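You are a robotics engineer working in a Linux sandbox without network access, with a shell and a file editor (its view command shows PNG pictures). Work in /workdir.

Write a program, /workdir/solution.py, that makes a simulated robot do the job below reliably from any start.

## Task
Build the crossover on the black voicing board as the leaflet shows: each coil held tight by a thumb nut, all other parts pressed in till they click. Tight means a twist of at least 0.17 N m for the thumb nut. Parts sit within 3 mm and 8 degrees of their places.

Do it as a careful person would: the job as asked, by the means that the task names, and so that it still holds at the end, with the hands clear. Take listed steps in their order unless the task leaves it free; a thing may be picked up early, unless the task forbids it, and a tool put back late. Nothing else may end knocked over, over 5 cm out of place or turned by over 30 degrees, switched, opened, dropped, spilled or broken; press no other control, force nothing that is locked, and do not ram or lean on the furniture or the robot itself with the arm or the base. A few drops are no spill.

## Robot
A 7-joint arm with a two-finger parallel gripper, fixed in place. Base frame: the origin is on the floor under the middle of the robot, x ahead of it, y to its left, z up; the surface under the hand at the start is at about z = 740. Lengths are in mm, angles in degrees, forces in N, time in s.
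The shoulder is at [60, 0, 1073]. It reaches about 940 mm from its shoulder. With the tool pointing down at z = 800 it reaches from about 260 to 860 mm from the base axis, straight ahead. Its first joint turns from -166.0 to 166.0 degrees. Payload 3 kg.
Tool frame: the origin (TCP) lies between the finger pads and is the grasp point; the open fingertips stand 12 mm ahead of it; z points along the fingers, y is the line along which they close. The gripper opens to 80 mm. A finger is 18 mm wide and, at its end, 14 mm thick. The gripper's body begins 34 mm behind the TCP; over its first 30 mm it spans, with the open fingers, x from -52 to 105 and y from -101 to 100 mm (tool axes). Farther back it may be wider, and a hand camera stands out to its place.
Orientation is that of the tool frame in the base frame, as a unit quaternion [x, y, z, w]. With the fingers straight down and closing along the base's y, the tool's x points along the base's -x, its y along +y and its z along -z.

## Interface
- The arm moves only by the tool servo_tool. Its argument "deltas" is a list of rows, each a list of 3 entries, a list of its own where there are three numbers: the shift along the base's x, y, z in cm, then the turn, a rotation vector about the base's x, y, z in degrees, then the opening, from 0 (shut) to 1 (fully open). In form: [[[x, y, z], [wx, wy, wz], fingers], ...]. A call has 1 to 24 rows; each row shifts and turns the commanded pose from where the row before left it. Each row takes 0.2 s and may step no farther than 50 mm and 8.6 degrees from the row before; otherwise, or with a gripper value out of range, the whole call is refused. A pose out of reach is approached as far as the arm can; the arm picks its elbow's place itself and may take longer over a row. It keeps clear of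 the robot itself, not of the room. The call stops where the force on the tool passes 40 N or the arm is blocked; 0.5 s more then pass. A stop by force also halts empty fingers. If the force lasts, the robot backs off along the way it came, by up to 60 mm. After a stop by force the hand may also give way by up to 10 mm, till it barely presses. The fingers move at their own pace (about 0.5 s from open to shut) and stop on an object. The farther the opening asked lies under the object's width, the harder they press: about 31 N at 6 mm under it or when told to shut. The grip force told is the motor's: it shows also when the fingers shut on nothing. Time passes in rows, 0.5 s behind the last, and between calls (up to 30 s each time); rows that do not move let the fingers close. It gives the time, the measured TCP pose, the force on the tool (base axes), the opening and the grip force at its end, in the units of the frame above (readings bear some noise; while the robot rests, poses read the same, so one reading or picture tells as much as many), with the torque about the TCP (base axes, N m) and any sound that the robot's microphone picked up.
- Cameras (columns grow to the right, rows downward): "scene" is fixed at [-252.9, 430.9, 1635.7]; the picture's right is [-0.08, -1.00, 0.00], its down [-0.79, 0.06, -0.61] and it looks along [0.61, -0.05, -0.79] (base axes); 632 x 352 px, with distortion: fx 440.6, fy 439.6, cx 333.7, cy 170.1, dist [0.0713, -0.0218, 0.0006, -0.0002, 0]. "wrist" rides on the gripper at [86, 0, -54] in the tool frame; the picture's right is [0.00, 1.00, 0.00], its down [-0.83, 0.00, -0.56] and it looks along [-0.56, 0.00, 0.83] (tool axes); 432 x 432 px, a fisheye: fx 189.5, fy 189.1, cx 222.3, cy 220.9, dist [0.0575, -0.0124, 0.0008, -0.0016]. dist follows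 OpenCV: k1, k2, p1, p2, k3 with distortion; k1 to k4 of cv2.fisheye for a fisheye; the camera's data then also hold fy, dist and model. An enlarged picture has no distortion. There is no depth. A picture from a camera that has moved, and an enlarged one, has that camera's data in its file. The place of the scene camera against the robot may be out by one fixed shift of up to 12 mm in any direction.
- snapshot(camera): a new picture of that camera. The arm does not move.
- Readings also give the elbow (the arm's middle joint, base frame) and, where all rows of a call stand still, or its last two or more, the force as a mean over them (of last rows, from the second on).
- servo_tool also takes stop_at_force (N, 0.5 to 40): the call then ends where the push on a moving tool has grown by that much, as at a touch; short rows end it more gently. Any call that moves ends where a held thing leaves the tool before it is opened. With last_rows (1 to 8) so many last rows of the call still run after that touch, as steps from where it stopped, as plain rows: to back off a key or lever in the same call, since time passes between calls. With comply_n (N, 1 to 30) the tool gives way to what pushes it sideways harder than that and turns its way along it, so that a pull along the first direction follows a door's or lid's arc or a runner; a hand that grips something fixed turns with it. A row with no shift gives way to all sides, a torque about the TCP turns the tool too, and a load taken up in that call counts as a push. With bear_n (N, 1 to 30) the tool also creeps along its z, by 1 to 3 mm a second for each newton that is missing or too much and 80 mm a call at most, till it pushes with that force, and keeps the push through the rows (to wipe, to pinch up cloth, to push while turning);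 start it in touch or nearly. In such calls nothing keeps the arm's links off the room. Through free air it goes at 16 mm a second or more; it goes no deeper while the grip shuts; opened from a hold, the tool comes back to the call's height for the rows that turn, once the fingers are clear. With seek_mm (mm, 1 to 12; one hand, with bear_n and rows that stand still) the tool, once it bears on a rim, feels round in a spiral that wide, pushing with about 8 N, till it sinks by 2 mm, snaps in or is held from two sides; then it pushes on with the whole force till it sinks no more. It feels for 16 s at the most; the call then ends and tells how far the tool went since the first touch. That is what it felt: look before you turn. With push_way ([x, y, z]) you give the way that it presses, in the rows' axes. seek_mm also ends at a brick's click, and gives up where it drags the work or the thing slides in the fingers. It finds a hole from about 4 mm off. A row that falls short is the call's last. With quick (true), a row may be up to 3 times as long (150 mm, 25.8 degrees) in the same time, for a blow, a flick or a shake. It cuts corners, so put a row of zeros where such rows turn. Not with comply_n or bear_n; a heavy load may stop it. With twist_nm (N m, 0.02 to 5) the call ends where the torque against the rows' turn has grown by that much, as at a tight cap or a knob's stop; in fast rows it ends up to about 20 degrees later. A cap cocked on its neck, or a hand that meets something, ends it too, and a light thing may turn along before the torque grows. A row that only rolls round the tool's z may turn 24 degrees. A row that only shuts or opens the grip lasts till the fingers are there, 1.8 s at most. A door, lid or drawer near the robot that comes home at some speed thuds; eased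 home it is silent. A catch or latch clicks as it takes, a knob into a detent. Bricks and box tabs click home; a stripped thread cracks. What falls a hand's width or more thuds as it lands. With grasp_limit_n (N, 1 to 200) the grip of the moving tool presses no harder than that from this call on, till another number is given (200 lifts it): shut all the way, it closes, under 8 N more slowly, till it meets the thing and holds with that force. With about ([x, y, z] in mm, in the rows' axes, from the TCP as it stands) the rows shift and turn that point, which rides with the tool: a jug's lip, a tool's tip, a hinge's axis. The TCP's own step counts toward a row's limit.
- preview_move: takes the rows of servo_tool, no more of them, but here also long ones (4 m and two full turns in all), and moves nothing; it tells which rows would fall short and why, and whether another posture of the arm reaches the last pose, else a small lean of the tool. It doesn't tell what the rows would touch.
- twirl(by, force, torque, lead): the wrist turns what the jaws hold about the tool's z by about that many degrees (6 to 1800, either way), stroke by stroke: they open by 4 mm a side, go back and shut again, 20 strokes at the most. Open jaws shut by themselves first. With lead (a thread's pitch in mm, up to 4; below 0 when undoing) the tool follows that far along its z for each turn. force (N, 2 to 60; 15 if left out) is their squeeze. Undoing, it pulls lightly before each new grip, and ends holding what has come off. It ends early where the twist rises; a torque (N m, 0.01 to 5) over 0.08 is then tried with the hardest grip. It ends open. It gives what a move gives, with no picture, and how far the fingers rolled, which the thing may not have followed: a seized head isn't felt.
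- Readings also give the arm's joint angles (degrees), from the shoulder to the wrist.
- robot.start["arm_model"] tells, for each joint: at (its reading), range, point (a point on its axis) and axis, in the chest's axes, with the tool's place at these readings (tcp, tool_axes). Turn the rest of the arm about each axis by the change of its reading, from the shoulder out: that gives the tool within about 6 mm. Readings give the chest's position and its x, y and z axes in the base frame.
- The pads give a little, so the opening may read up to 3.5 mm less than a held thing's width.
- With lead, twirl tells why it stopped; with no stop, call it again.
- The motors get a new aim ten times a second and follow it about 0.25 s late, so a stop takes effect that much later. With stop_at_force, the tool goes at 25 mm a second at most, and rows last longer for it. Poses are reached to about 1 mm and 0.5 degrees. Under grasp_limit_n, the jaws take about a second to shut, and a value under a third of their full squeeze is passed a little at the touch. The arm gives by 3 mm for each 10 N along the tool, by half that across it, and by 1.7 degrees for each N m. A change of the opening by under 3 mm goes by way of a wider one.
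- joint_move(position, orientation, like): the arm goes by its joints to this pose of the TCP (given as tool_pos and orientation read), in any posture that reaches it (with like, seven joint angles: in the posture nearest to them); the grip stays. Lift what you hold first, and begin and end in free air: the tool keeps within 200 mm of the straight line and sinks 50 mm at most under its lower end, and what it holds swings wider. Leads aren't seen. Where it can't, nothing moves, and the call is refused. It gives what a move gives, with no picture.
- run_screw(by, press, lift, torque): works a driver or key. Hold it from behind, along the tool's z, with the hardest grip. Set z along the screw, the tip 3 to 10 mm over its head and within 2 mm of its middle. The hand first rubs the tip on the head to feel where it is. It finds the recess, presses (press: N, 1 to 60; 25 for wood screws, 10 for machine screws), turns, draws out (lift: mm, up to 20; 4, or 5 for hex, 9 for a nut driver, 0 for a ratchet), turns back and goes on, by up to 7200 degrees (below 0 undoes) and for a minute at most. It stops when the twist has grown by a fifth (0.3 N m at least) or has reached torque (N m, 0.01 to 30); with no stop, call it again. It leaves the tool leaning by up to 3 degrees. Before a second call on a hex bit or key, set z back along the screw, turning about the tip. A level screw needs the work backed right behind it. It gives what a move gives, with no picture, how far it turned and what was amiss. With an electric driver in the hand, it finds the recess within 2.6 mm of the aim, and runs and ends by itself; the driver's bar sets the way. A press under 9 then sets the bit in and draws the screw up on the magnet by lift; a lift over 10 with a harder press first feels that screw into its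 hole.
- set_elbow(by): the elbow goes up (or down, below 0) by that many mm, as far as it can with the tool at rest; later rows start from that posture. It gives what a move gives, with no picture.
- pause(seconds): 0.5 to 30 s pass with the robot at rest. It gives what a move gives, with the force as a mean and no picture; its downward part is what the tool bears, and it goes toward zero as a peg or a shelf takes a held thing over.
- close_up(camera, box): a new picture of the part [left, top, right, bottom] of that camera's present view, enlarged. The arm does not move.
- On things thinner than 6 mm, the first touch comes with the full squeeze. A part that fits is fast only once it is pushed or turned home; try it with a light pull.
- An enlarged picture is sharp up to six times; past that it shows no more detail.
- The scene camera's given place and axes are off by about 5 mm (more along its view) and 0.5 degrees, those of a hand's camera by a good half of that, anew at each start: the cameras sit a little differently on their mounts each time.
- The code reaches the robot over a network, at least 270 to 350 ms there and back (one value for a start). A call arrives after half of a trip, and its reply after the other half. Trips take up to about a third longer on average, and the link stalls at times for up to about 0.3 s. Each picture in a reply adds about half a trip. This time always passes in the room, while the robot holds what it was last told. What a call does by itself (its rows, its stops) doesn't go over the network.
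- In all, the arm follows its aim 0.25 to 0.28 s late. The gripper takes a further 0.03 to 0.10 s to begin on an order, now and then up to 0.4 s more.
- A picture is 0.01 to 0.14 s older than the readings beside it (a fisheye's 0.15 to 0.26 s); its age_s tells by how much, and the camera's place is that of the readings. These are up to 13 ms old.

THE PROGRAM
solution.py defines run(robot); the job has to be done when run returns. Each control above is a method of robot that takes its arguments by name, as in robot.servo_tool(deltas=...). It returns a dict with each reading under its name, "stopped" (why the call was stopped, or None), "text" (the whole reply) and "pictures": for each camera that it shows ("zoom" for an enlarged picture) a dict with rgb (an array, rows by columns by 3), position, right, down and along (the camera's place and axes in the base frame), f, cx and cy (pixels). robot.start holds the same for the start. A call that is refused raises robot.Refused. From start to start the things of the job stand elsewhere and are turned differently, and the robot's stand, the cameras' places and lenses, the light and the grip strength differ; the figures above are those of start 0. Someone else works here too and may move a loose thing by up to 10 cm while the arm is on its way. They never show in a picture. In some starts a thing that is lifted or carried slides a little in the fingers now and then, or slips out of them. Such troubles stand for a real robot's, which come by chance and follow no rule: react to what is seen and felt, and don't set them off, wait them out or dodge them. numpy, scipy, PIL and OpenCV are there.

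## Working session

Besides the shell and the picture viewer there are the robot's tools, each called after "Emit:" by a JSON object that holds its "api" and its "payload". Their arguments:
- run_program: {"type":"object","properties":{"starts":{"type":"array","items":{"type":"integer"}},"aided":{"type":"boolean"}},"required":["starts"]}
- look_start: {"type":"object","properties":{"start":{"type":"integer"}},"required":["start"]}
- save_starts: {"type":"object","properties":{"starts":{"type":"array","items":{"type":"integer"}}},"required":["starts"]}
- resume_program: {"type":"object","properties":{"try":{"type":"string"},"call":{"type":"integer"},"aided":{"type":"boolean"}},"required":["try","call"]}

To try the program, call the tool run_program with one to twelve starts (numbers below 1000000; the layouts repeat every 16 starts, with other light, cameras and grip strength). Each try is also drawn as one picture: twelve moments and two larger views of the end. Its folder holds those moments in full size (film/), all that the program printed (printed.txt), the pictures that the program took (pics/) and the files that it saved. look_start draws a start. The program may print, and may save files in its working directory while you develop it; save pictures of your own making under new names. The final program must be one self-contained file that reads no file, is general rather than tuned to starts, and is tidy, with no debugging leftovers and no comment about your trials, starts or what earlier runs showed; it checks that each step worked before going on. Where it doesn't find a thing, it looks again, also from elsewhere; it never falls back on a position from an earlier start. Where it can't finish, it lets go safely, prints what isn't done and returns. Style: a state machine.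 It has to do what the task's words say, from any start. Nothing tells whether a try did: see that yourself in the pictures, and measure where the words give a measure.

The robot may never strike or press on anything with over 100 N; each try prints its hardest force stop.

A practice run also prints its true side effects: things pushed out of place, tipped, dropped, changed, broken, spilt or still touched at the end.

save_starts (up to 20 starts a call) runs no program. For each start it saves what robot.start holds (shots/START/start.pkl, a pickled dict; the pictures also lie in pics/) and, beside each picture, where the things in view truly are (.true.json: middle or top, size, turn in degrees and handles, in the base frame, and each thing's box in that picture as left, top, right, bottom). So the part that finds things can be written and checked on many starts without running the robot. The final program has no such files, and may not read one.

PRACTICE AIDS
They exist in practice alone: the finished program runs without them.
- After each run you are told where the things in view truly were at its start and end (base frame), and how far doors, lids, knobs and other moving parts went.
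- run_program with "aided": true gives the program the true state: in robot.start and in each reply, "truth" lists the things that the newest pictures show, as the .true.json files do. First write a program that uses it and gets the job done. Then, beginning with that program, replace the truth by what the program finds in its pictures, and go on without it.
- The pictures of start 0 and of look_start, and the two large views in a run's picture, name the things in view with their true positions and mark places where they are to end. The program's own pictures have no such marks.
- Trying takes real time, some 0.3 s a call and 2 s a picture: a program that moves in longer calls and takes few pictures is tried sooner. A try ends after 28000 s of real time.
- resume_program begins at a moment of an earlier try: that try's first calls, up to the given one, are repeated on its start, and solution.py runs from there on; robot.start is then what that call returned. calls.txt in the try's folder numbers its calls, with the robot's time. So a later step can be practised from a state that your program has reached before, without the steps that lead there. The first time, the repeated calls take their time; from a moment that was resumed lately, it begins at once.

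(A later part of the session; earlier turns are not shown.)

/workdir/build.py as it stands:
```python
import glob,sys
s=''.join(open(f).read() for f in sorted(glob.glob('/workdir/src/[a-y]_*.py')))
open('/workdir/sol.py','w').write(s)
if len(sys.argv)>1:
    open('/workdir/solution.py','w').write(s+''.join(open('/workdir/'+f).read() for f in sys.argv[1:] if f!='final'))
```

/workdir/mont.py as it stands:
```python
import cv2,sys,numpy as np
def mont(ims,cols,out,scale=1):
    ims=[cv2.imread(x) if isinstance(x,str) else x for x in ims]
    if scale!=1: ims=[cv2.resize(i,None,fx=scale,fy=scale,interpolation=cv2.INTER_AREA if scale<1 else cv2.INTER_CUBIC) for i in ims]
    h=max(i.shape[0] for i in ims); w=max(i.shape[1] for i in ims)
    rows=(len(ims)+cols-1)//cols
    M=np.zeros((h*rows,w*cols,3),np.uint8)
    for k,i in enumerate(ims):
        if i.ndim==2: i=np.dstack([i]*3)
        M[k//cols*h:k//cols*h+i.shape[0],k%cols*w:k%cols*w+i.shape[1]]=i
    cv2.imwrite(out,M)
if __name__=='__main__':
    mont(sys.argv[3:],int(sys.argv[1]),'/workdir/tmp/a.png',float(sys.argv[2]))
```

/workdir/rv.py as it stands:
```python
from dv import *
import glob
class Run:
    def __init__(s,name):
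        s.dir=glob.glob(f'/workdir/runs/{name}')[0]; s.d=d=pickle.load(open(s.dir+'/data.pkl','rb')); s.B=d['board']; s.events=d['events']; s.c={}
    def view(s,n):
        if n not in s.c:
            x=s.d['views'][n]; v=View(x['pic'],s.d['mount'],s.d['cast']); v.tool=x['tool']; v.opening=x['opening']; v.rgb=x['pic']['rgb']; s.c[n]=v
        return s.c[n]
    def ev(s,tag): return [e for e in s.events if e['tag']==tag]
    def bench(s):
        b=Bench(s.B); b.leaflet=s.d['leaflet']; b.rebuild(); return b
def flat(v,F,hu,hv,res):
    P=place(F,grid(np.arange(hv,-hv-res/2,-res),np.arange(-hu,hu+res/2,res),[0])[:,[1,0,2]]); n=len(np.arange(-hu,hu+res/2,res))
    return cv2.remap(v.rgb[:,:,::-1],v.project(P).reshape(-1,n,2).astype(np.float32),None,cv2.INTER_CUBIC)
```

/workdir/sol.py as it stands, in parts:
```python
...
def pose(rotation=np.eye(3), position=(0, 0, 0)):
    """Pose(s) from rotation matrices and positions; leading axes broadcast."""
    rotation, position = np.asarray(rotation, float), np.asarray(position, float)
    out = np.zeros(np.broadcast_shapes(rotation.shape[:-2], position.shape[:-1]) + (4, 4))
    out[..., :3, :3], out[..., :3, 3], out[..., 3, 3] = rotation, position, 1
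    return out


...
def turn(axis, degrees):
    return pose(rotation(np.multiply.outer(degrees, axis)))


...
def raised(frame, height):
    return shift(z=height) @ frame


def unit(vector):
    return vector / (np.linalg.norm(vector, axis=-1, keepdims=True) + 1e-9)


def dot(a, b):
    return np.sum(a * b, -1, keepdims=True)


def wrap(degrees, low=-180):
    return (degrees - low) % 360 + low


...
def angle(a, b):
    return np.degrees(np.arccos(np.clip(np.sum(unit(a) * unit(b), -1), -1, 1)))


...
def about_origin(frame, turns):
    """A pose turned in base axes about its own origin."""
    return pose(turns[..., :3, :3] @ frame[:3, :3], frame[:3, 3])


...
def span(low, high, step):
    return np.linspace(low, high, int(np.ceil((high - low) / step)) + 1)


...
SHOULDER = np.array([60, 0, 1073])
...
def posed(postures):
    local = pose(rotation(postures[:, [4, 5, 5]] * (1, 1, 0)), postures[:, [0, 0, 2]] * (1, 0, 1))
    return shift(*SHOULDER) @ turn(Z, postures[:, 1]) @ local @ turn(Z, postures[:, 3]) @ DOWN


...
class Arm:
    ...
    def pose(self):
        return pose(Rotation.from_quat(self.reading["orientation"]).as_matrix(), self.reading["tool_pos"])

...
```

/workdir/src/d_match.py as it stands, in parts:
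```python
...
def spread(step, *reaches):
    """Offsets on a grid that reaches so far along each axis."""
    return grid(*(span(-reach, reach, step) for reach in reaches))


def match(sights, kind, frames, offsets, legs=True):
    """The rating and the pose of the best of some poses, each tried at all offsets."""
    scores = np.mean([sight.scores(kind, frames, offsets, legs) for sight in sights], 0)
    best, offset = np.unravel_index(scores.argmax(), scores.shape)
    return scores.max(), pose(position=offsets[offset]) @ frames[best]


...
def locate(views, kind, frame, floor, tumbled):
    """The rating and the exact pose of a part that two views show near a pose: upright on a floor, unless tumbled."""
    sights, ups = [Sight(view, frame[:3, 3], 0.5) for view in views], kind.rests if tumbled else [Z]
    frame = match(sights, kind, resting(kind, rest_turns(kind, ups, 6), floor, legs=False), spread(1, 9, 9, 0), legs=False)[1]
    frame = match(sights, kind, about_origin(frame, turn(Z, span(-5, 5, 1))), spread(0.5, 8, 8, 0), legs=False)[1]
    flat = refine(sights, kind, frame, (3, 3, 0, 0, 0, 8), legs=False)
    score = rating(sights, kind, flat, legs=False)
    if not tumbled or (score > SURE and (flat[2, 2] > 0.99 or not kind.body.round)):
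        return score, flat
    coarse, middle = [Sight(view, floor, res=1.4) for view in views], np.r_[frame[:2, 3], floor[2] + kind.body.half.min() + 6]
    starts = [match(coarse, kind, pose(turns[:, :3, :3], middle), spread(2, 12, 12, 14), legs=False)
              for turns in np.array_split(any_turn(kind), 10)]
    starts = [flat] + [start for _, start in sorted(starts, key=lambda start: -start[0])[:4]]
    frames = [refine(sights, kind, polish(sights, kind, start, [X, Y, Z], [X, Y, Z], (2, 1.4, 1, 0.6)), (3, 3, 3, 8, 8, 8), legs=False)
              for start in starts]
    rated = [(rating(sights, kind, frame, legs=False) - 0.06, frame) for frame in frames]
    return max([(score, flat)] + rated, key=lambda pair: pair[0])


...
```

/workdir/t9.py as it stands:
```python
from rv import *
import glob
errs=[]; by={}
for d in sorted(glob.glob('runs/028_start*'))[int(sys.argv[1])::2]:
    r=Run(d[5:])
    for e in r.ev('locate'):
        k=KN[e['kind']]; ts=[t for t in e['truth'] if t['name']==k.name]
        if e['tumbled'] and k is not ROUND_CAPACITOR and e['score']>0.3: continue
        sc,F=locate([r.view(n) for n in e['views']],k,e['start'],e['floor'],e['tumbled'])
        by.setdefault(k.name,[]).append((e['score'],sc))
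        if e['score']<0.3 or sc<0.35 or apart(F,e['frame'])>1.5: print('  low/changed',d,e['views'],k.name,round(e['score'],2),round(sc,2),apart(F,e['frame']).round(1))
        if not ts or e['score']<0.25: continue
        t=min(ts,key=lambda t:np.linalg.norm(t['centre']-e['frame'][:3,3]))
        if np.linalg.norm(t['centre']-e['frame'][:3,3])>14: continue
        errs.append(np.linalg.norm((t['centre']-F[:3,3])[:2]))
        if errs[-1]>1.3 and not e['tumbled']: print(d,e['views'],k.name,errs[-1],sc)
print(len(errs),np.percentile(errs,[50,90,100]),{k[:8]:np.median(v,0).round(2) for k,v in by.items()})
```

```bash
cd /workdir && python3 - <<'E'
p='src/d_match.py'; s=open(p).read()
s=s.replace("""    frame = match(sights, kind, about_origin(frame, turn(Z, span(-5, 5, 1))), spread(0.5, 8, 8, 0), legs=False)[1]
""","""    nearby = pose(position=spread(4, 8, 8, 0))[:, None] @ about_origin(frame, turn(Z, span(-4, 4, 1)))
    frame = match(sights, kind, nearby.reshape(-1, 4, 4), spread(0.5, 2, 2, 0), legs=False)[1]
""")
open(p,'w').write(s)
E
python3 build.py; time (python3 t9.py 0 > tmp/o1 & python3 t9.py 1 > tmp/o2; wait); cat tmp/o1 tmp/o2 | cut -c1-120
```

```text
  low/changed runs/028_start12 [107, 108] red capacitor 0.19 0.76 16.7
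  low/changed runs/028_start40 [52, 53] cream coil 0.13 0.1 6.2
  low/changed runs/028_start40 [112, 113] yellow capacitor 0.19 0.38 12.5
  low/changed runs/028_start42 [92, 93] round capacitor 0.26 0.32 0.5
116 [0.55 3.14 4.18] {'white re': array([0.4 , 0.51]), 'green re': array([0.5 , 0.56]), 'terminal': array([0.63, 0.69]),
  low/changed runs/028_start15 [26, 27] white resistor 0.32 0.47 5.7
  low/changed runs/028_start15 [91, 92] round capacitor 0.23 0.26 6.1
  low/changed runs/028_start41 [18, 19] white resistor 0.34 0.41 5.9
110 [0.56 1.29 4.  ] {'white re': array([0.47, 0.53]), 'green re': array([0.53, 0.59]), 'terminal': array([0.64, 0.69]),
real	3m9.409s
user	3m46.562s
sys	0m3.008s
```

```bash
cd /workdir && cat > t11.py <<'E'
from dv import *
import glob,re
def parts(tool):
    x, z = tool[..., :3, 0], tool[..., :3, 2]
    flange = tool[..., :3, 3] - 207 * z - SHOULDER
    forearm = out = unit(flange * (1, 1, 0))
    for _ in range(2):
        side = unit(forearm + 0.6 * out - dot(forearm + 0.6 * out, z) * z)
        wrist = flange - 88 * side
        reach = np.linalg.norm(wrist, axis=-1, keepdims=True)
        dip = np.arccos(np.clip((47624 + reach ** 2) / (785.6 * reach), -1, 1)) + 0.21 - np.arcsin(wrist[..., 2:] / reach)
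        forearm = out * np.cos(dip) - Z * np.sin(dip)
    bend = np.degrees(np.arctan2(dot(forearm, side), dot(forearm, z)))
    twist = wrap(np.degrees(np.arctan2(dot(np.cross(x, side), -z), dot(-x, side))), -135)
    return reach[0],bend[0],twist[0],angle(forearm,z),np.hypot(*wrist[:2])
rows=[]
for f in sorted(glob.glob('runs/028_start*/log.txt')):
    L=open(f).read().split('\n')
    for i,l in enumerate(L):
        if l.startswith('    way '):
            P=[np.array(x.split(),float) for x in re.findall(r'\[([^\]]*)\]',l)[-2:]]
            nxt=[]
            for m in L[i+1:]:
                if m.startswith('> inspect') or m.startswith('> recover'): break
                nxt.append(m)
            t='\n'.join(nxt); bad=('pick: the hand did not' in t,'insert: the hand did not' in t)
            for j in (0,1):
                if j==1 and bad[0]: continue
                T=posed(P[j][None])[0]; a=parts(T); b=parts(raised(T,70))
                if bad[j] or min(a[1],b[1])<25 or a[2]>160 or a[2]<-80 or a[0]>660: rows.append((round(min(a[1],b[1])),f[9:17],'PF'[j],P[j].astype(int).tolist(),np.round(a).astype(int).tolist(),np.round(b).astype(int).tolist(),'BAD'*bad[j]))
seen=set()
for r in sorted(rows):
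    k=(r[1],r[2],r[3][3]//6,r[6])
    if k not in seen: print(*r)
    seen.add(k)
E
python3 t11.py
```

```text
-17 start13/ F [596, -59, -286, 2, 2, -37] [488, 1, 88, 15, 472] [420, -17, 26, 20, 408] 
-11 start33/ F [631, 44, -290, 7, 4, -30] [480, -11, 27, 14, 456] [461, -5, 22, 8, 454] 
-4 start36/ P [318, 18, -319, 62, 0, 0] [256, -4, 62, 4, 230] [234, 11, 62, 11, 230] 
-2 start14/ P [332, 55, -319, 2, 0, 0] [268, -2, 2, 2, 244] [248, 12, 2, 12, 244] 
-2 start34/ P [329, 66, -319, -76, 0, 0] [266, -2, -76, 2, 241] [245, 12, -76, 12, 241] 
-1 start12/ P [662, 41, -302, -16, -9, -29] [518, -1, -48, 12, 495] [499, 3, -42, 10, 492] 
-1 start39/ P [343, -4, -319, 138, 0, 0] [279, -1, 138, 1, 255] [258, 13, 138, 13, 255] 
-1 start41/ P [340, 58, -319, 117, 0, 0] [276, -1, 117, 1, 252] [255, 13, 117, 13, 252] 
-1 start43/ F [631, 48, -282, -12, -8, -37] [498, 3, -81, 17, 481] [465, -1, -60, 15, 459] 
0 start14/ P [347, 73, -319, 43, 0, 0] [282, 0, 43, 0, 259] [262, 13, 43, 13, 259] 
0 start15/ P [352, 25, -319, 4, 0, 0] [287, 0, 4, 0, 264] [267, 13, 4, 13, 264] 
2 start36/ P [415, -24, -309, 45, 5, -5] [330, 2, 56, 5, 311] [313, 13, 54, 13, 310] 
3 start15/ P [379, -23, -319, 50, 0, 0] [312, 3, 50, 3, 291] [294, 15, 50, 15, 291] 
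3 start41/ P [382, 82, -319, 56, 0, 0] [315, 3, 56, 3, 294] [297, 15, 56, 15, 294] 
4 start12/ P [389, 33, -319, 5, 0, 0] [321, 4, 5, 4, 301] [304, 16, 5, 16, 301] 
4 start13/ P [387, -58, -319, 54, 0, 0] [319, 4, 54, 4, 299] [302, 16, 54, 16, 299] 
4 start34/ P [372, 21, -309, -11, 0, 0] [302, 4, -11, 4, 284] [286, 17, -11, 17, 284] 
4 start39/ P [371, -15, -309, 146, 0, 0] [301, 4, 146, 4, 283] [285, 17, 146, 17, 283] 
5 start40/ F [672, 64, -291, 176, -3, -45] [582, 9, 36, 9, 574] [540, 5, 80, 11, 536] 
5 start40/ P [398, 58, -319, 32, 0, 0] [330, 5, 32, 5, 310] [313, 17, 32, 17, 310] 
5 start42/ F [367, -39, -298, 84, 0, 0] [293, 5, 84, 5, 279] [280, 19, 84, 19, 279] 
6 start12/ P [402, 62, -319, 118, 0, 0] [333, 6, 118, 6, 314] [317, 17, 118, 17, 314] 
6 start14/ P [408, 80, -318, 8, 0, 0] [339, 6, 8, 6, 320] [323, 17, 8, 17, 320] 
6 start15/ P [392, 39, -309, 122, 0, 0] [321, 6, 122, 6, 304] [306, 18, 122, 18, 304] 
6 start40/ P [395, 32, -310, 36, 0, 0] [324, 6, 36, 6, 307] [309, 18, 36, 18, 307] 
6 start40/ P [411, 46, -320, -27, 0, 0] [342, 6, -27, 6, 323] [326, 17, -27, 17, 323] 
7 start14/ P [399, 30, -309, 78, 0, 0] [327, 7, 78, 7, 311] [313, 18, 78, 18, 311] 
7 start42/ P [295, -65, -310, 4, -1, 7] [251, 7, 2, 7, 233] [234, 23, 3, 23, 233] 
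7 start42/ P [417, -20, -319, 112, 0, 0] [348, 7, 112, 7, 329] [332, 18, 112, 18, 329] 
8 start13/ P [426, -33, -318, 124, 0, 0] [356, 8, 124, 8, 338] [340, 19, 124, 19, 338] 
8 start14/ P [426, 91, -319, 62, 0, 0] [356, 8, 62, 8, 338] [341, 19, 62, 19, 338] 
8 start15/ P [323, -5, -318, 90, -15, 0] [271, 8, 57, 15, 249] [247, 19, 64, 21, 244] 
8 start34/ P [415, 1, -309, 39, 0, 0] [343, 8, 39, 8, 327] [329, 19, 39, 19, 327] 
8 start36/ P [408, -22, -309, -6, 0, 0] [336, 8, -6, 8, 320] [322, 19, -6, 19, 320] 
8 start42/ P [424, -74, -319, -60, 2, 0] [354, 8, -56, 8, 336] [339, 19, -57, 19, 336] 
9 start15/ F [407, 13, -297, 77, 0, 0] [331, 9, 77, 9, 319] [320, 21, 77, 21, 319] 
9 start36/ F [399, 6, -297, 84, 0, 0] [324, 9, 84, 9, 311] [312, 21, 84, 21, 311] 
9 start36/ P [419, -34, -309, 22, 0, 0] [346, 9, 22, 9, 331] [333, 20, 22, 20, 331] 
9 start39/ P [429, 36, -319, 62, 0, 0] [359, 9, 62, 9, 341] [344, 19, 62, 19, 341] 
9 start42/ P [332, -9, -319, -4, 0, 7] [289, 9, -4, 9, 270] [272, 23, -4, 23, 270] 
9 start42/ P [429, -7, -319, 97, 0, 0] [359, 9, 97, 9, 341] [344, 19, 97, 19, 341] 
10 start12/ P [348, 61, -310, 62, -7, 4] [293, 10, 49, 11, 277] [278, 22, 52, 23, 276] 
10 start14/ F [416, 50, -297, 85, 0, 0] [340, 10, 85, 10, 328] [329, 22, 85, 22, 328] 
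10 start34/ F [415, 46, -297, 89, 0, 0] [339, 10, 89, 10, 327] [328, 21, 89, 21, 327] 
10 start34/ P [442, 74, -318, 18, 0, 0] [371, 10, 18, 10, 354] [356, 20, 18, 20, 354] 
10 start36/ P [336, 37, -318, 4, -1, 7] [292, 10, 2, 10, 274] [276, 23, 3, 23, 274] 
10 start39/ P [434, -32, -309, -44, 0, 0] [361, 10, -44, 10, 346] [347, 21, -44, 21, 346] 
10 start41/ P [317, 19, -310, 162, 2, 7] [272, 10, 166, 10, 255] [256, 24, 165, 24, 255] 
11 start12/ P [337, 52, -310, -2, 0, 7] [290, 11, -2, 11, 275] [276, 25, -2, 25, 275] 
11 start14/ F [428, 59, -297, 76, 0, 0] [352, 11, 76, 11, 340] [341, 22, 76, 22, 340] 
11 start15/ F [410, 4, -291, 86, 0, 0] [333, 11, 86, 11, 322] [322, 22, 86, 22, 322] 
11 start34/ F [420, 36, -297, 99, 0, 0] [344, 11, 99, 11, 332] [333, 22, 99, 22, 332] 
11 start36/ F [410, -3, -291, 93, 0, 0] [333, 11, 93, 11, 322] [322, 22, 93, 22, 322] 
11 start41/ F [423, 57, -297, 78, 0, 0] [347, 11, 78, 11, 335] [336, 22, 78, 22, 335] 
11 start41/ P [336, 40, -310, 142, 5, 6] [287, 11, 151, 11, 271] [272, 24, 149, 24, 271] 
11 start42/ F [411, -68, -292, 113, 0, 0] [334, 11, 113, 11, 323] [323, 22, 113, 22, 323] 
12 start14/ F [427, 41, -291, 94, 0, 0] [349, 12, 94, 12, 339] [339, 23, 94, 23, 339] 
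12 start14/ P [342, 45, -309, 28, -3, 7] [295, 12, 23, 13, 280] [281, 25, 24, 26, 280] 
12 start15/ F [429, 22, -297, 68, 0, 0] [353, 12, 68, 12, 341] [342, 22, 68, 22, 341] 
12 start36/ F [412, 16, -295, 74, 14, -4] [332, 12, 101, 16, 319] [317, 22, 96, 23, 317] 
12 start36/ F [437, 25, -297, 65, 0, 0] [360, 12, 65, 12, 349] [350, 23, 65, 23, 349] 
12 start36/ P [275, 3, -317, 125, 12, 9] [247, 12, 146, 14, 227] [227, 27, 142, 27, 225] 
12 start40/ P [459, 79, -320, 72, 0, 0] [388, 12, 72, 12, 371] [373, 21, 72, 21, 371] 
12 start41/ F [427, 48, -291, 87, 0, 0] [349, 12, 87, 12, 339] [339, 23, 87, 23, 339] 
12 start42/ F [427, -48, -293, 93, 0, 0] [350, 12, 93, 12, 339] [339, 23, 93, 23, 339] 
12 start42/ P [489, -80, -299, 11, 7, -36] [428, 18, 148, 18, 419] [389, 12, 116, 16, 387] 
12 start43/ P [466, 46, -319, 23, 0, 0] [394, 12, 23, 12, 378] [380, 22, 23, 22, 378] 
13 start12/ P [475, 82, -318, 8, 0, 0] [403, 13, 8, 13, 387] [389, 23, 8, 23, 387] 
13 start13/ F [542, -33, -292, -12, -2, -7] [440, 13, -15, 13, 430] [430, 21, -15, 21, 430] 
13 start13/ P [470, -21, -318, 113, 0, 0] [398, 13, 113, 13, 382] [384, 22, 113, 22, 382] 
13 start13/ P [472, -69, -319, -6, 0, 0] [400, 13, -6, 13, 384] [386, 22, -6, 22, 384] 
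13 start15/ P [439, -10, -297, 70, 0, 0] [362, 13, 70, 13, 351] [352, 23, 70, 23, 351] 
13 start39/ F [447, -1, -297, 91, 0, 0] [370, 13, 91, 13, 359] [360, 24, 91, 24, 359] 
13 start41/ F [442, 66, -297, 69, 0, 0] [365, 13, 69, 13, 354] [355, 23, 69, 23, 354] 
13 start41/ F [553, 57, -300, 3, 0, -7] [453, 13, 3, 13, 440] [442, 21, 3, 21, 440] 
13 start42/ F [429, -39, -290, -6, 0, 0] [351, 13, -6, 13, 341] [341, 24, -6, 24, 341] 
13 start42/ F [434, -55, -293, 10, 0, 0] [357, 13, 10, 13, 346] [346, 23, 10, 23, 346] 
13 start42/ P [261, -70, -318, 150, 7, 13] [244, 13, 162, 14, 224] [225, 29, 159, 29, 223] 
14 start14/ F [450, 68, -297, 67, 0, 0] [373, 14, 67, 14, 362] [363, 24, 67, 24, 362] 
14 start15/ P [354, 14, -309, -28, 4, 7] [307, 14, -22, 14, 292] [293, 26, -23, 26, 292] 
14 start33/ P [480, 61, -319, 24, 0, 0] [408, 14, 24, 14, 392] [394, 23, 24, 23, 392] 
14 start34/ F [446, 28, -291, 107, 0, 0] [368, 14, 107, 14, 358] [358, 24, 107, 24, 358] 
14 start34/ P [468, 4, -309, 43, 0, 0] [393, 14, 43, 14, 380] [381, 23, 43, 23, 380] 
14 start39/ F [451, 8, -297, 82, 0, 0] [374, 14, 82, 14, 363] [364, 24, 82, 24, 363] 
14 start41/ P [457, 34, -297, -49, 0, 0] [380, 14, -49, 14, 369] [370, 24, -49, 24, 369] 
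14 start42/ F [444, -31, -292, -14, 0, 0] [366, 14, -14, 14, 356] [356, 24, -14, 24, 356] 
15 start34/ F [456, 63, -291, -18, 0, 0] [377, 15, -18, 15, 368] [368, 25, -18, 25, 368] 
15 start36/ F [464, 8, -293, 82, 0, 0] [386, 15, 82, 15, 376] [376, 25, 82, 25, 376] 
15 start36/ P [486, 37, -318, 55, 0, 0] [413, 15, 55, 15, 398] [400, 23, 55, 23, 398] 
15 start39/ F [466, 17, -297, 73, 0, 0] [389, 15, 73, 15, 378] [379, 25, 73, 25, 378] 
15 start40/ P [559, 26, -300, 22, 15, -36] [455, 19, 118, 24, 441] [424, 15, 101, 21, 420] 
15 start42/ P [552, -68, -317, 127, -6, -5] [463, 15, 118, 16, 448] [450, 23, 119, 23, 447] 
15 start43/ P [488, 70, -319, 89, 0, 0] [415, 15, 89, 15, 400] [402, 23, 89, 23, 400] 
16 start12/ F [472, 55, -297, 79, 0, 0] [394, 16, 79, 16, 384] [385, 25, 79, 25, 384] 
16 start15/ F [473, 14, -293, -14, 0, 0] [394, 16, -14, 16, 385] [385, 26, -14, 26, 385] 
16 start39/ F [464, -9, -291, 99, 0, 0] [385, 16, 99, 16, 376] [376, 26, 99, 26, 376] 
16 start40/ P [486, 31, -310, 49, 0, 0] [411, 16, 49, 16, 398] [399, 25, 49, 25, 398] 
16 start41/ F [472, 74, -297, 61, 0, 0] [394, 16, 61, 16, 384] [385, 25, 61, 25, 384] 
16 start41/ F [522, 79, -292, 56, 6, -4] [431, 16, 65, 17, 421] [421, 25, 64, 25, 421] 
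17 start12/ F [477, 48, -291, 87, 0, 0] [398, 17, 87, 17, 389] [389, 27, 87, 27, 389] 
17 start12/ F [564, 76, -292, 149, -4, -6] [465, 17, 143, 17, 455] [456, 25, 144, 25, 455] 
17 start13/ F [506, -76, -315, 124, 0, 0] [432, 17, 124, 17, 418] [420, 26, 124, 26, 418] 
17 start13/ P [505, -13, -319, 68, 0, 0] [432, 17, 68, 17, 417] [419, 25, 68, 25, 417] 
17 start14/ F [480, 52, -293, -7, 0, 0] [401, 17, -7, 17, 392] [392, 26, -7, 26, 392] 
17 start33/ P [501, 46, -309, -37, 0, 0] [425, 17, -37, 17, 413] [414, 26, -37, 26, 413] 
17 start34/ F [479, 40, -293, 5, 0, 0] [400, 17, 5, 17, 391] [391, 26, 5, 26, 391] 
17 start40/ P [510, 77, -319, 15, 0, 0] [437, 17, 15, 17, 422] [424, 25, 15, 25, 422] 
17 start41/ P [510, 88, -318, 20, 0, 0] [436, 17, 20, 17, 422] [424, 25, 20, 25, 422] 
17 start42/ F [493, -45, -301, -30, 0, 0] [416, 17, -30, 17, 405] [406, 26, -30, 26, 405] 
17 start42/ P [496, -97, -310, 37, 0, 0] [421, 17, 37, 17, 408] [409, 25, 37, 25, 408] 
17 start43/ P [502, 52, -309, -56, 0, 0] [426, 17, -56, 17, 414] [415, 26, -56, 26, 414] 
17 start43/ P [505, 59, -319, 83, 0, 0] [432, 17, 83, 17, 417] [419, 25, 83, 25, 417] 
18 start12/ F [490, 64, -297, 71, 0, 0] [412, 18, 71, 18, 402] [402, 27, 71, 27, 402] 
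18 start14/ F [583, 67, -298, 53, 12, -9] [480, 18, 72, 19, 468] [469, 24, 70, 25, 467] 
18 start33/ P [514, 77, -318, 14, 0, 0] [440, 18, 14, 18, 426] [428, 26, 14, 26, 426] 
18 start34/ F [483, 54, -289, 81, 0, 0] [403, 18, 81, 18, 395] [395, 27, 81, 27, 395] 
18 start36/ F [485, 31, -291, 149, 0, 0] [406, 18, 149, 18, 397] [397, 27, 149, 27, 397] 
18 start41/ F [486, 49, -286, -19, 0, 0] [406, 18, -19, 18, 398] [398, 28, -19, 28, 398] 
18 start41/ F [488, 58, -293, -13, 0, 0] [409, 18, -13, 18, 400] [400, 27, -13, 27, 400] 
18 start42/ F [499, -36, -301, 21, 0, 0] [422, 18, 21, 18, 411] [412, 27, 21, 27, 411] 
18 start42/ F [503, -79, -304, 100, -1, 0] [426, 18, 99, 18, 415] [416, 27, 99, 27, 415] 
19 start12/ P [507, 35, -297, -36, 0, 0] [429, 19, -36, 19, 419] [419, 28, -36, 28, 419] 
19 start12/ P [528, 89, -319, 128, 0, 0] [454, 19, 128, 19, 440] [442, 27, 128, 27, 440] 
19 start15/ F [460, 5, -280, -7, -5, -45] [380, 29, 187, 29, 373] [371, 19, 194, 19, 371] 
19 start15/ F [460, 5, -280, -5, -4, -45] [381, 28, 186, 28, 374] [373, 19, 192, 19, 373] 
19 start15/ P [508, -17, -304, 17, 0, 0] [431, 19, 17, 19, 420] [421, 27, 17, 27, 420] 
19 start34/ P [507, 18, -297, 88, 0, 0] [429, 19, 88, 19, 419] [419, 28, 88, 28, 419] 
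19 start36/ F [497, 23, -289, -22, 0, 0] [417, 19, -22, 19, 409] [409, 28, -22, 28, 409] 
19 start42/ P [282, -53, -308, -8, 2, 15] [265, 19, -5, 19, 251] [251, 34, -6, 34, 251] 
19 start43/ P [598, 34, -302, -49, -22, -19] [483, 19, -93, 25, 468] [467, 23, -87, 26, 464] 
20 start12/ F [516, 71, -297, 64, 0, 0] [437, 20, 64, 20, 428] [428, 29, 64, 29, 428] 
20 start13/ F [515, -48, -297, 93, 0, 0] [436, 20, 93, 20, 427] [427, 29, 93, 29, 427] 
20 start13/ F [516, -40, -297, 85, 0, 0] [437, 20, 85, 20, 428] [428, 29, 85, 29, 428] 
20 start14/ F [510, 66, -289, -21, 0, 0] [430, 20, -21, 20, 422] [422, 29, -21, 29, 422] 
20 start33/ P [854, 78, -315, 177, -2, -30] [698, 20, 174, 20, 674] [683, 22, 174, 22, 674] 
20 start34/ F [493, 31, -286, 32, 20, -32] [391, 24, 124, 28, 380] [361, 20, 107, 26, 359] 
20 start34/ F [521, 18, -304, -33, 0, 0] [444, 20, -33, 20, 433] [434, 28, -33, 28, 433] 
20 start34/ P [507, 17, -293, 28, 0, 0] [428, 20, 28, 20, 419] [419, 28, 28, 28, 419] 
20 start36/ P [525, -22, -304, 113, 0, 0] [448, 20, 113, 20, 437] [438, 29, 113, 29, 437] 
20 start39/ F [506, 23, -291, -23, 0, 0] [426, 20, -23, 20, 418] [418, 29, -23, 29, 418] 
20 start39/ F [509, 2, -293, -2, 0, 0] [430, 20, -2, 20, 421] [421, 29, -2, 29, 421] 
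20 start39/ P [513, -20, -297, 80, 0, 0] [434, 20, 80, 20, 425] [425, 28, 80, 28, 425] 
20 start39/ P [531, -42, -309, 109, 0, 0] [455, 20, 109, 20, 443] [444, 28, 109, 28, 443] 
20 start40/ F [516, 49, -298, 86, 0, 0] [438, 20, 86, 20, 428] [429, 29, 86, 29, 428] 
20 start41/ P [511, 36, -297, -6, 0, 0] [432, 20, -6, 20, 423] [423, 28, -6, 28, 423] 
20 start42/ F [493, -45, -279, 0, 0, 0] [411, 20, 0, 20, 405] [405, 29, 0, 29, 405] 
20 start42/ F [498, -53, -282, -22, 0, 0] [417, 20, -22, 20, 410] [410, 29, -22, 29, 410] 
21 start13/ F [524, -56, -297, 101, 0, 0] [445, 21, 101, 21, 436] [436, 29, 101, 29, 436] 
21 start15/ F [517, 28, -289, -28, 0, 0] [437, 21, -28, 21, 429] [429, 30, -28, 30, 429] 
21 start33/ P [544, 36, -319, -8, 0, 0] [470, 21, -8, 21, 456] [458, 28, -8, 28, 456] 
21 start36/ F [530, 8, -300, -38, 0, 0] [452, 21, -38, 21, 442] [443, 29, -38, 29, 442] 
21 start39/ P [547, 38, -318, 52, 0, 0] [472, 21, 52, 21, 459] [461, 29, 52, 29, 459] 
21 start40/ F [525, 57, -298, 78, 0, 0] [446, 21, 78, 21, 437] [438, 29, 78, 29, 437] 
21 start42/ P [528, -76, -298, 16, 0, 0] [449, 21, 16, 21, 440] [441, 30, 16, 30, 440] 
21 start43/ P [549, 80, -318, 11, 0, 0] [474, 21, 11, 21, 461] [463, 29, 11, 29, 461] 
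22 start14/ P [545, 23, -304, 23, 0, 0] [467, 22, 23, 22, 457] [458, 30, 23, 30, 457] 
22 start15/ F [538, 13, -300, 107, 0, 0] [460, 22, 107, 22, 450] [451, 30, 107, 30, 450] 
22 start15/ P [545, -23, -309, 61, 0, 0] [468, 22, 61, 22, 457] [458, 30, 61, 30, 457] 
22 start15/ P [558, 45, -318, 47, 0, 0] [483, 22, 47, 22, 470] [472, 30, 47, 30, 470] 
22 start34/ P [558, 81, -318, 9, 0, 0] [483, 22, 9, 22, 470] [472, 30, 9, 30, 470] 
22 start36/ F [527, 29, -291, -28, 0, 0] [447, 22, -28, 22, 439] [439, 30, -28, 30, 439] 
22 start39/ F [520, -6, -286, 66, 0, 0] [439, 22, 66, 22, 432] [432, 30, 66, 30, 432] 
22 start39/ F [528, 15, -289, -15, 0, 0] [448, 22, -15, 22, 440] [440, 31, -15, 31, 440] 
22 start40/ F [527, 42, -292, 93, 0, 0] [447, 22, 93, 22, 439] [439, 30, 93, 30, 439] 
22 start40/ F [578, 44, -278, 171, -8, -52] [470, 29, 16, 29, 463] [460, 22, 22, 22, 460] BAD
22 start41/ F [530, 71, -289, -26, 0, 0] [450, 22, -26, 22, 442] [442, 31, -26, 31, 442] 
22 start43/ F [691, 48, -277, 186, 6, -60] [561, 28, -13, 28, 552] [552, 22, -16, 22, 551] 
23 start14/ F [539, 72, -291, -27, 0, 0] [459, 23, -27, 23, 451] [451, 31, -27, 31, 451] 
23 start15/ F [529, 5, -286, 55, 0, 0] [448, 23, 55, 23, 441] [441, 31, 55, 31, 441] 
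23 start15/ P [545, -8, -300, 8, 0, 0] [466, 23, 8, 23, 457] [458, 31, 8, 31, 457] 
23 start34/ F [544, 41, -300, -56, 0, 0] [465, 23, -56, 23, 456] [457, 31, -56, 31, 456] 
23 start34/ F [544, 48, -300, 42, 0, 0] [465, 23, 42, 23, 456] [457, 31, 42, 31, 456] 
23 start36/ F [530, 8, -281, 22, 0, 0] [448, 23, 22, 23, 442] [442, 32, 22, 32, 442] 
23 start36/ F [543, 15, -300, -15, 0, 0] [464, 23, -15, 23, 455] [456, 31, -15, 31, 455] 
23 start40/ F [544, 64, -298, 71, 0, 0] [465, 23, 71, 23, 456] [456, 31, 71, 31, 456] 
24 start12/ F [552, 62, -292, 72, 0, 0] [472, 24, 72, 24, 464] [464, 32, 72, 32, 464] 
24 start13/ F [647, -38, -300, -22, -3, -7] [545, 24, -26, 24, 535] [536, 30, -25, 30, 535] 
24 start14/ F [540, 43, -285, 185, 4, -52] [439, 32, -6, 32, 430] [430, 24, -9, 24, 429] 
24 start14/ F [559, 59, -300, 1, 0, 0] [480, 24, 1, 24, 471] [472, 32, 1, 32, 471] 
24 start14/ F [559, 59, -300, 136, 0, 0] [480, 24, 136, 24, 471] [472, 32, 136, 32, 471] 
24 start15/ F [538, 13, -281, -43, 0, 0] [456, 24, -43, 24, 450] [450, 32, -43, 32, 450] 
24 start15/ F [552, 33, -291, 147, 0, 0] [472, 24, 147, 24, 464] [464, 32, 147, 32, 464] 
24 start15/ F [558, 20, -300, 40, 0, 0] [479, 24, 40, 24, 470] [471, 32, 40, 32, 470] 
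24 start15/ P [560, -15, -303, 106, 0, 0] [482, 24, 106, 24, 472] [473, 32, 106, 32, 472] 
24 start34/ F [555, 57, -300, 48, 0, 0] [476, 24, 48, 24, 467] [468, 32, 48, 32, 467] 
24 start36/ P [555, -13, -300, 14, 0, 0] [476, 24, 14, 24, 467] [468, 32, 14, 32, 467] 
24 start36/ P [570, 41, -318, 53, 0, 0] [495, 24, 53, 24, 482] [484, 31, 53, 31, 482] 
24 start41/ F [545, 49, -286, 116, 0, 0] [464, 24, 116, 24, 457] [457, 32, 116, 32, 457] 
25 start13/ F [642, -45, -300, 30, 4, -6] [543, 25, 35, 25, 533] [534, 31, 35, 31, 533] 
25 start14/ F [546, 52, -281, 143, 0, 0] [464, 25, 143, 25, 458] [458, 33, 143, 33, 458] 
25 start34/ F [544, 41, -281, 109, 0, 0] [462, 25, 109, 25, 456] [456, 33, 109, 33, 456] 
25 start36/ F [521, -1, -283, 175, -5, -52] [419, 34, 8, 34, 410] [410, 25, 11, 25, 409] BAD
25 start41/ P [564, 36, -300, 9, 0, 0] [485, 25, 9, 25, 476] [477, 32, 9, 32, 476] 
25 start43/ F [651, 72, -292, -27, -3, -7] [547, 25, -31, 25, 539] [539, 31, -30, 31, 539] 
26 start40/ P [850, 76, -309, 147, -24, -38] [691, 26, 105, 28, 667] [675, 27, 107, 29, 666] 
27 start36/ F [522, -1, -284, 172, -8, -52] [418, 35, 12, 35, 409] [407, 27, 17, 27, 407] BAD
30 start12/ P [525, 31, -301, 152, -22, -42] [423, 34, 36, 36, 408] [398, 30, 47, 32, 395] BAD
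32 start42/ F [454, -64, -279, 166, -13, -51] [352, 41, 12, 41, 341] [337, 32, 19, 33, 337] BAD
33 start14/ P [801, 75, -316, -1, 0, -15] [677, 33, -1, 33, 662] [666, 37, -1, 37, 662] 
33 start39/ P [846, 30, -317, -4, -2, -22] [705, 33, -6, 33, 687] [693, 34, -6, 34, 687] 
36 start12/ P [814, 82, -317, 175, -1, -15] [690, 36, 174, 36, 675] [679, 40, 174, 40, 675] 
38 start13/ P [817, -78, -308, -13, -3, -15] [691, 38, -16, 38, 679] [681, 41, -16, 41, 679] 
39 start36/ P [472, -25, -302, 202, 20, -50] [371, 45, -17, 46, 354] [350, 39, -24, 39, 347] BAD
39 start40/ P [852, 76, -313, 136, -26, -27] [708, 39, 108, 40, 689] [695, 40, 109, 40, 689] 
40 start40/ P [569, 26, -302, 202, 22, -55] [447, 45, -24, 46, 429] [428, 40, -30, 41, 424] BAD
40 start43/ P [827, 74, -317, 2, 1, -15] [702, 40, 3, 40, 688] [692, 43, 3, 43, 688] 
45 start13/ P [790, -19, -318, 5, 1, -7] [689, 45, 6, 45, 677] [680, 49, 6, 49, 677] 
45 start41/ P [787, 84, -318, 171, -1, -7] [686, 45, 170, 45, 674] [677, 48, 170, 48, 674] 
51 start43/ F [581, 47, -290, 178, 1, 15] [554, 51, 179, 51, 550] [550, 57, 179, 57, 550] 
57 start33/ P [803, 33, -308, -111, 14, -5] [708, 57, -102, 57, 699] [701, 59, -102, 59, 699] 
58 start33/ P [782, 83, -319, -98, 0, 0] [703, 58, -98, 58, 694] [695, 61, -98, 61, 694] 
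70 start36/ F [473, -1, -273, 160, 13, 35] [524, 70, 167, 70, 521] [521, 77, 167, 77, 521] 
94 start13/ F [668, -58, -284, 142, 23, 30] [702, 94, 149, 94, 698] [698, 98, 148, 98, 698] 
```

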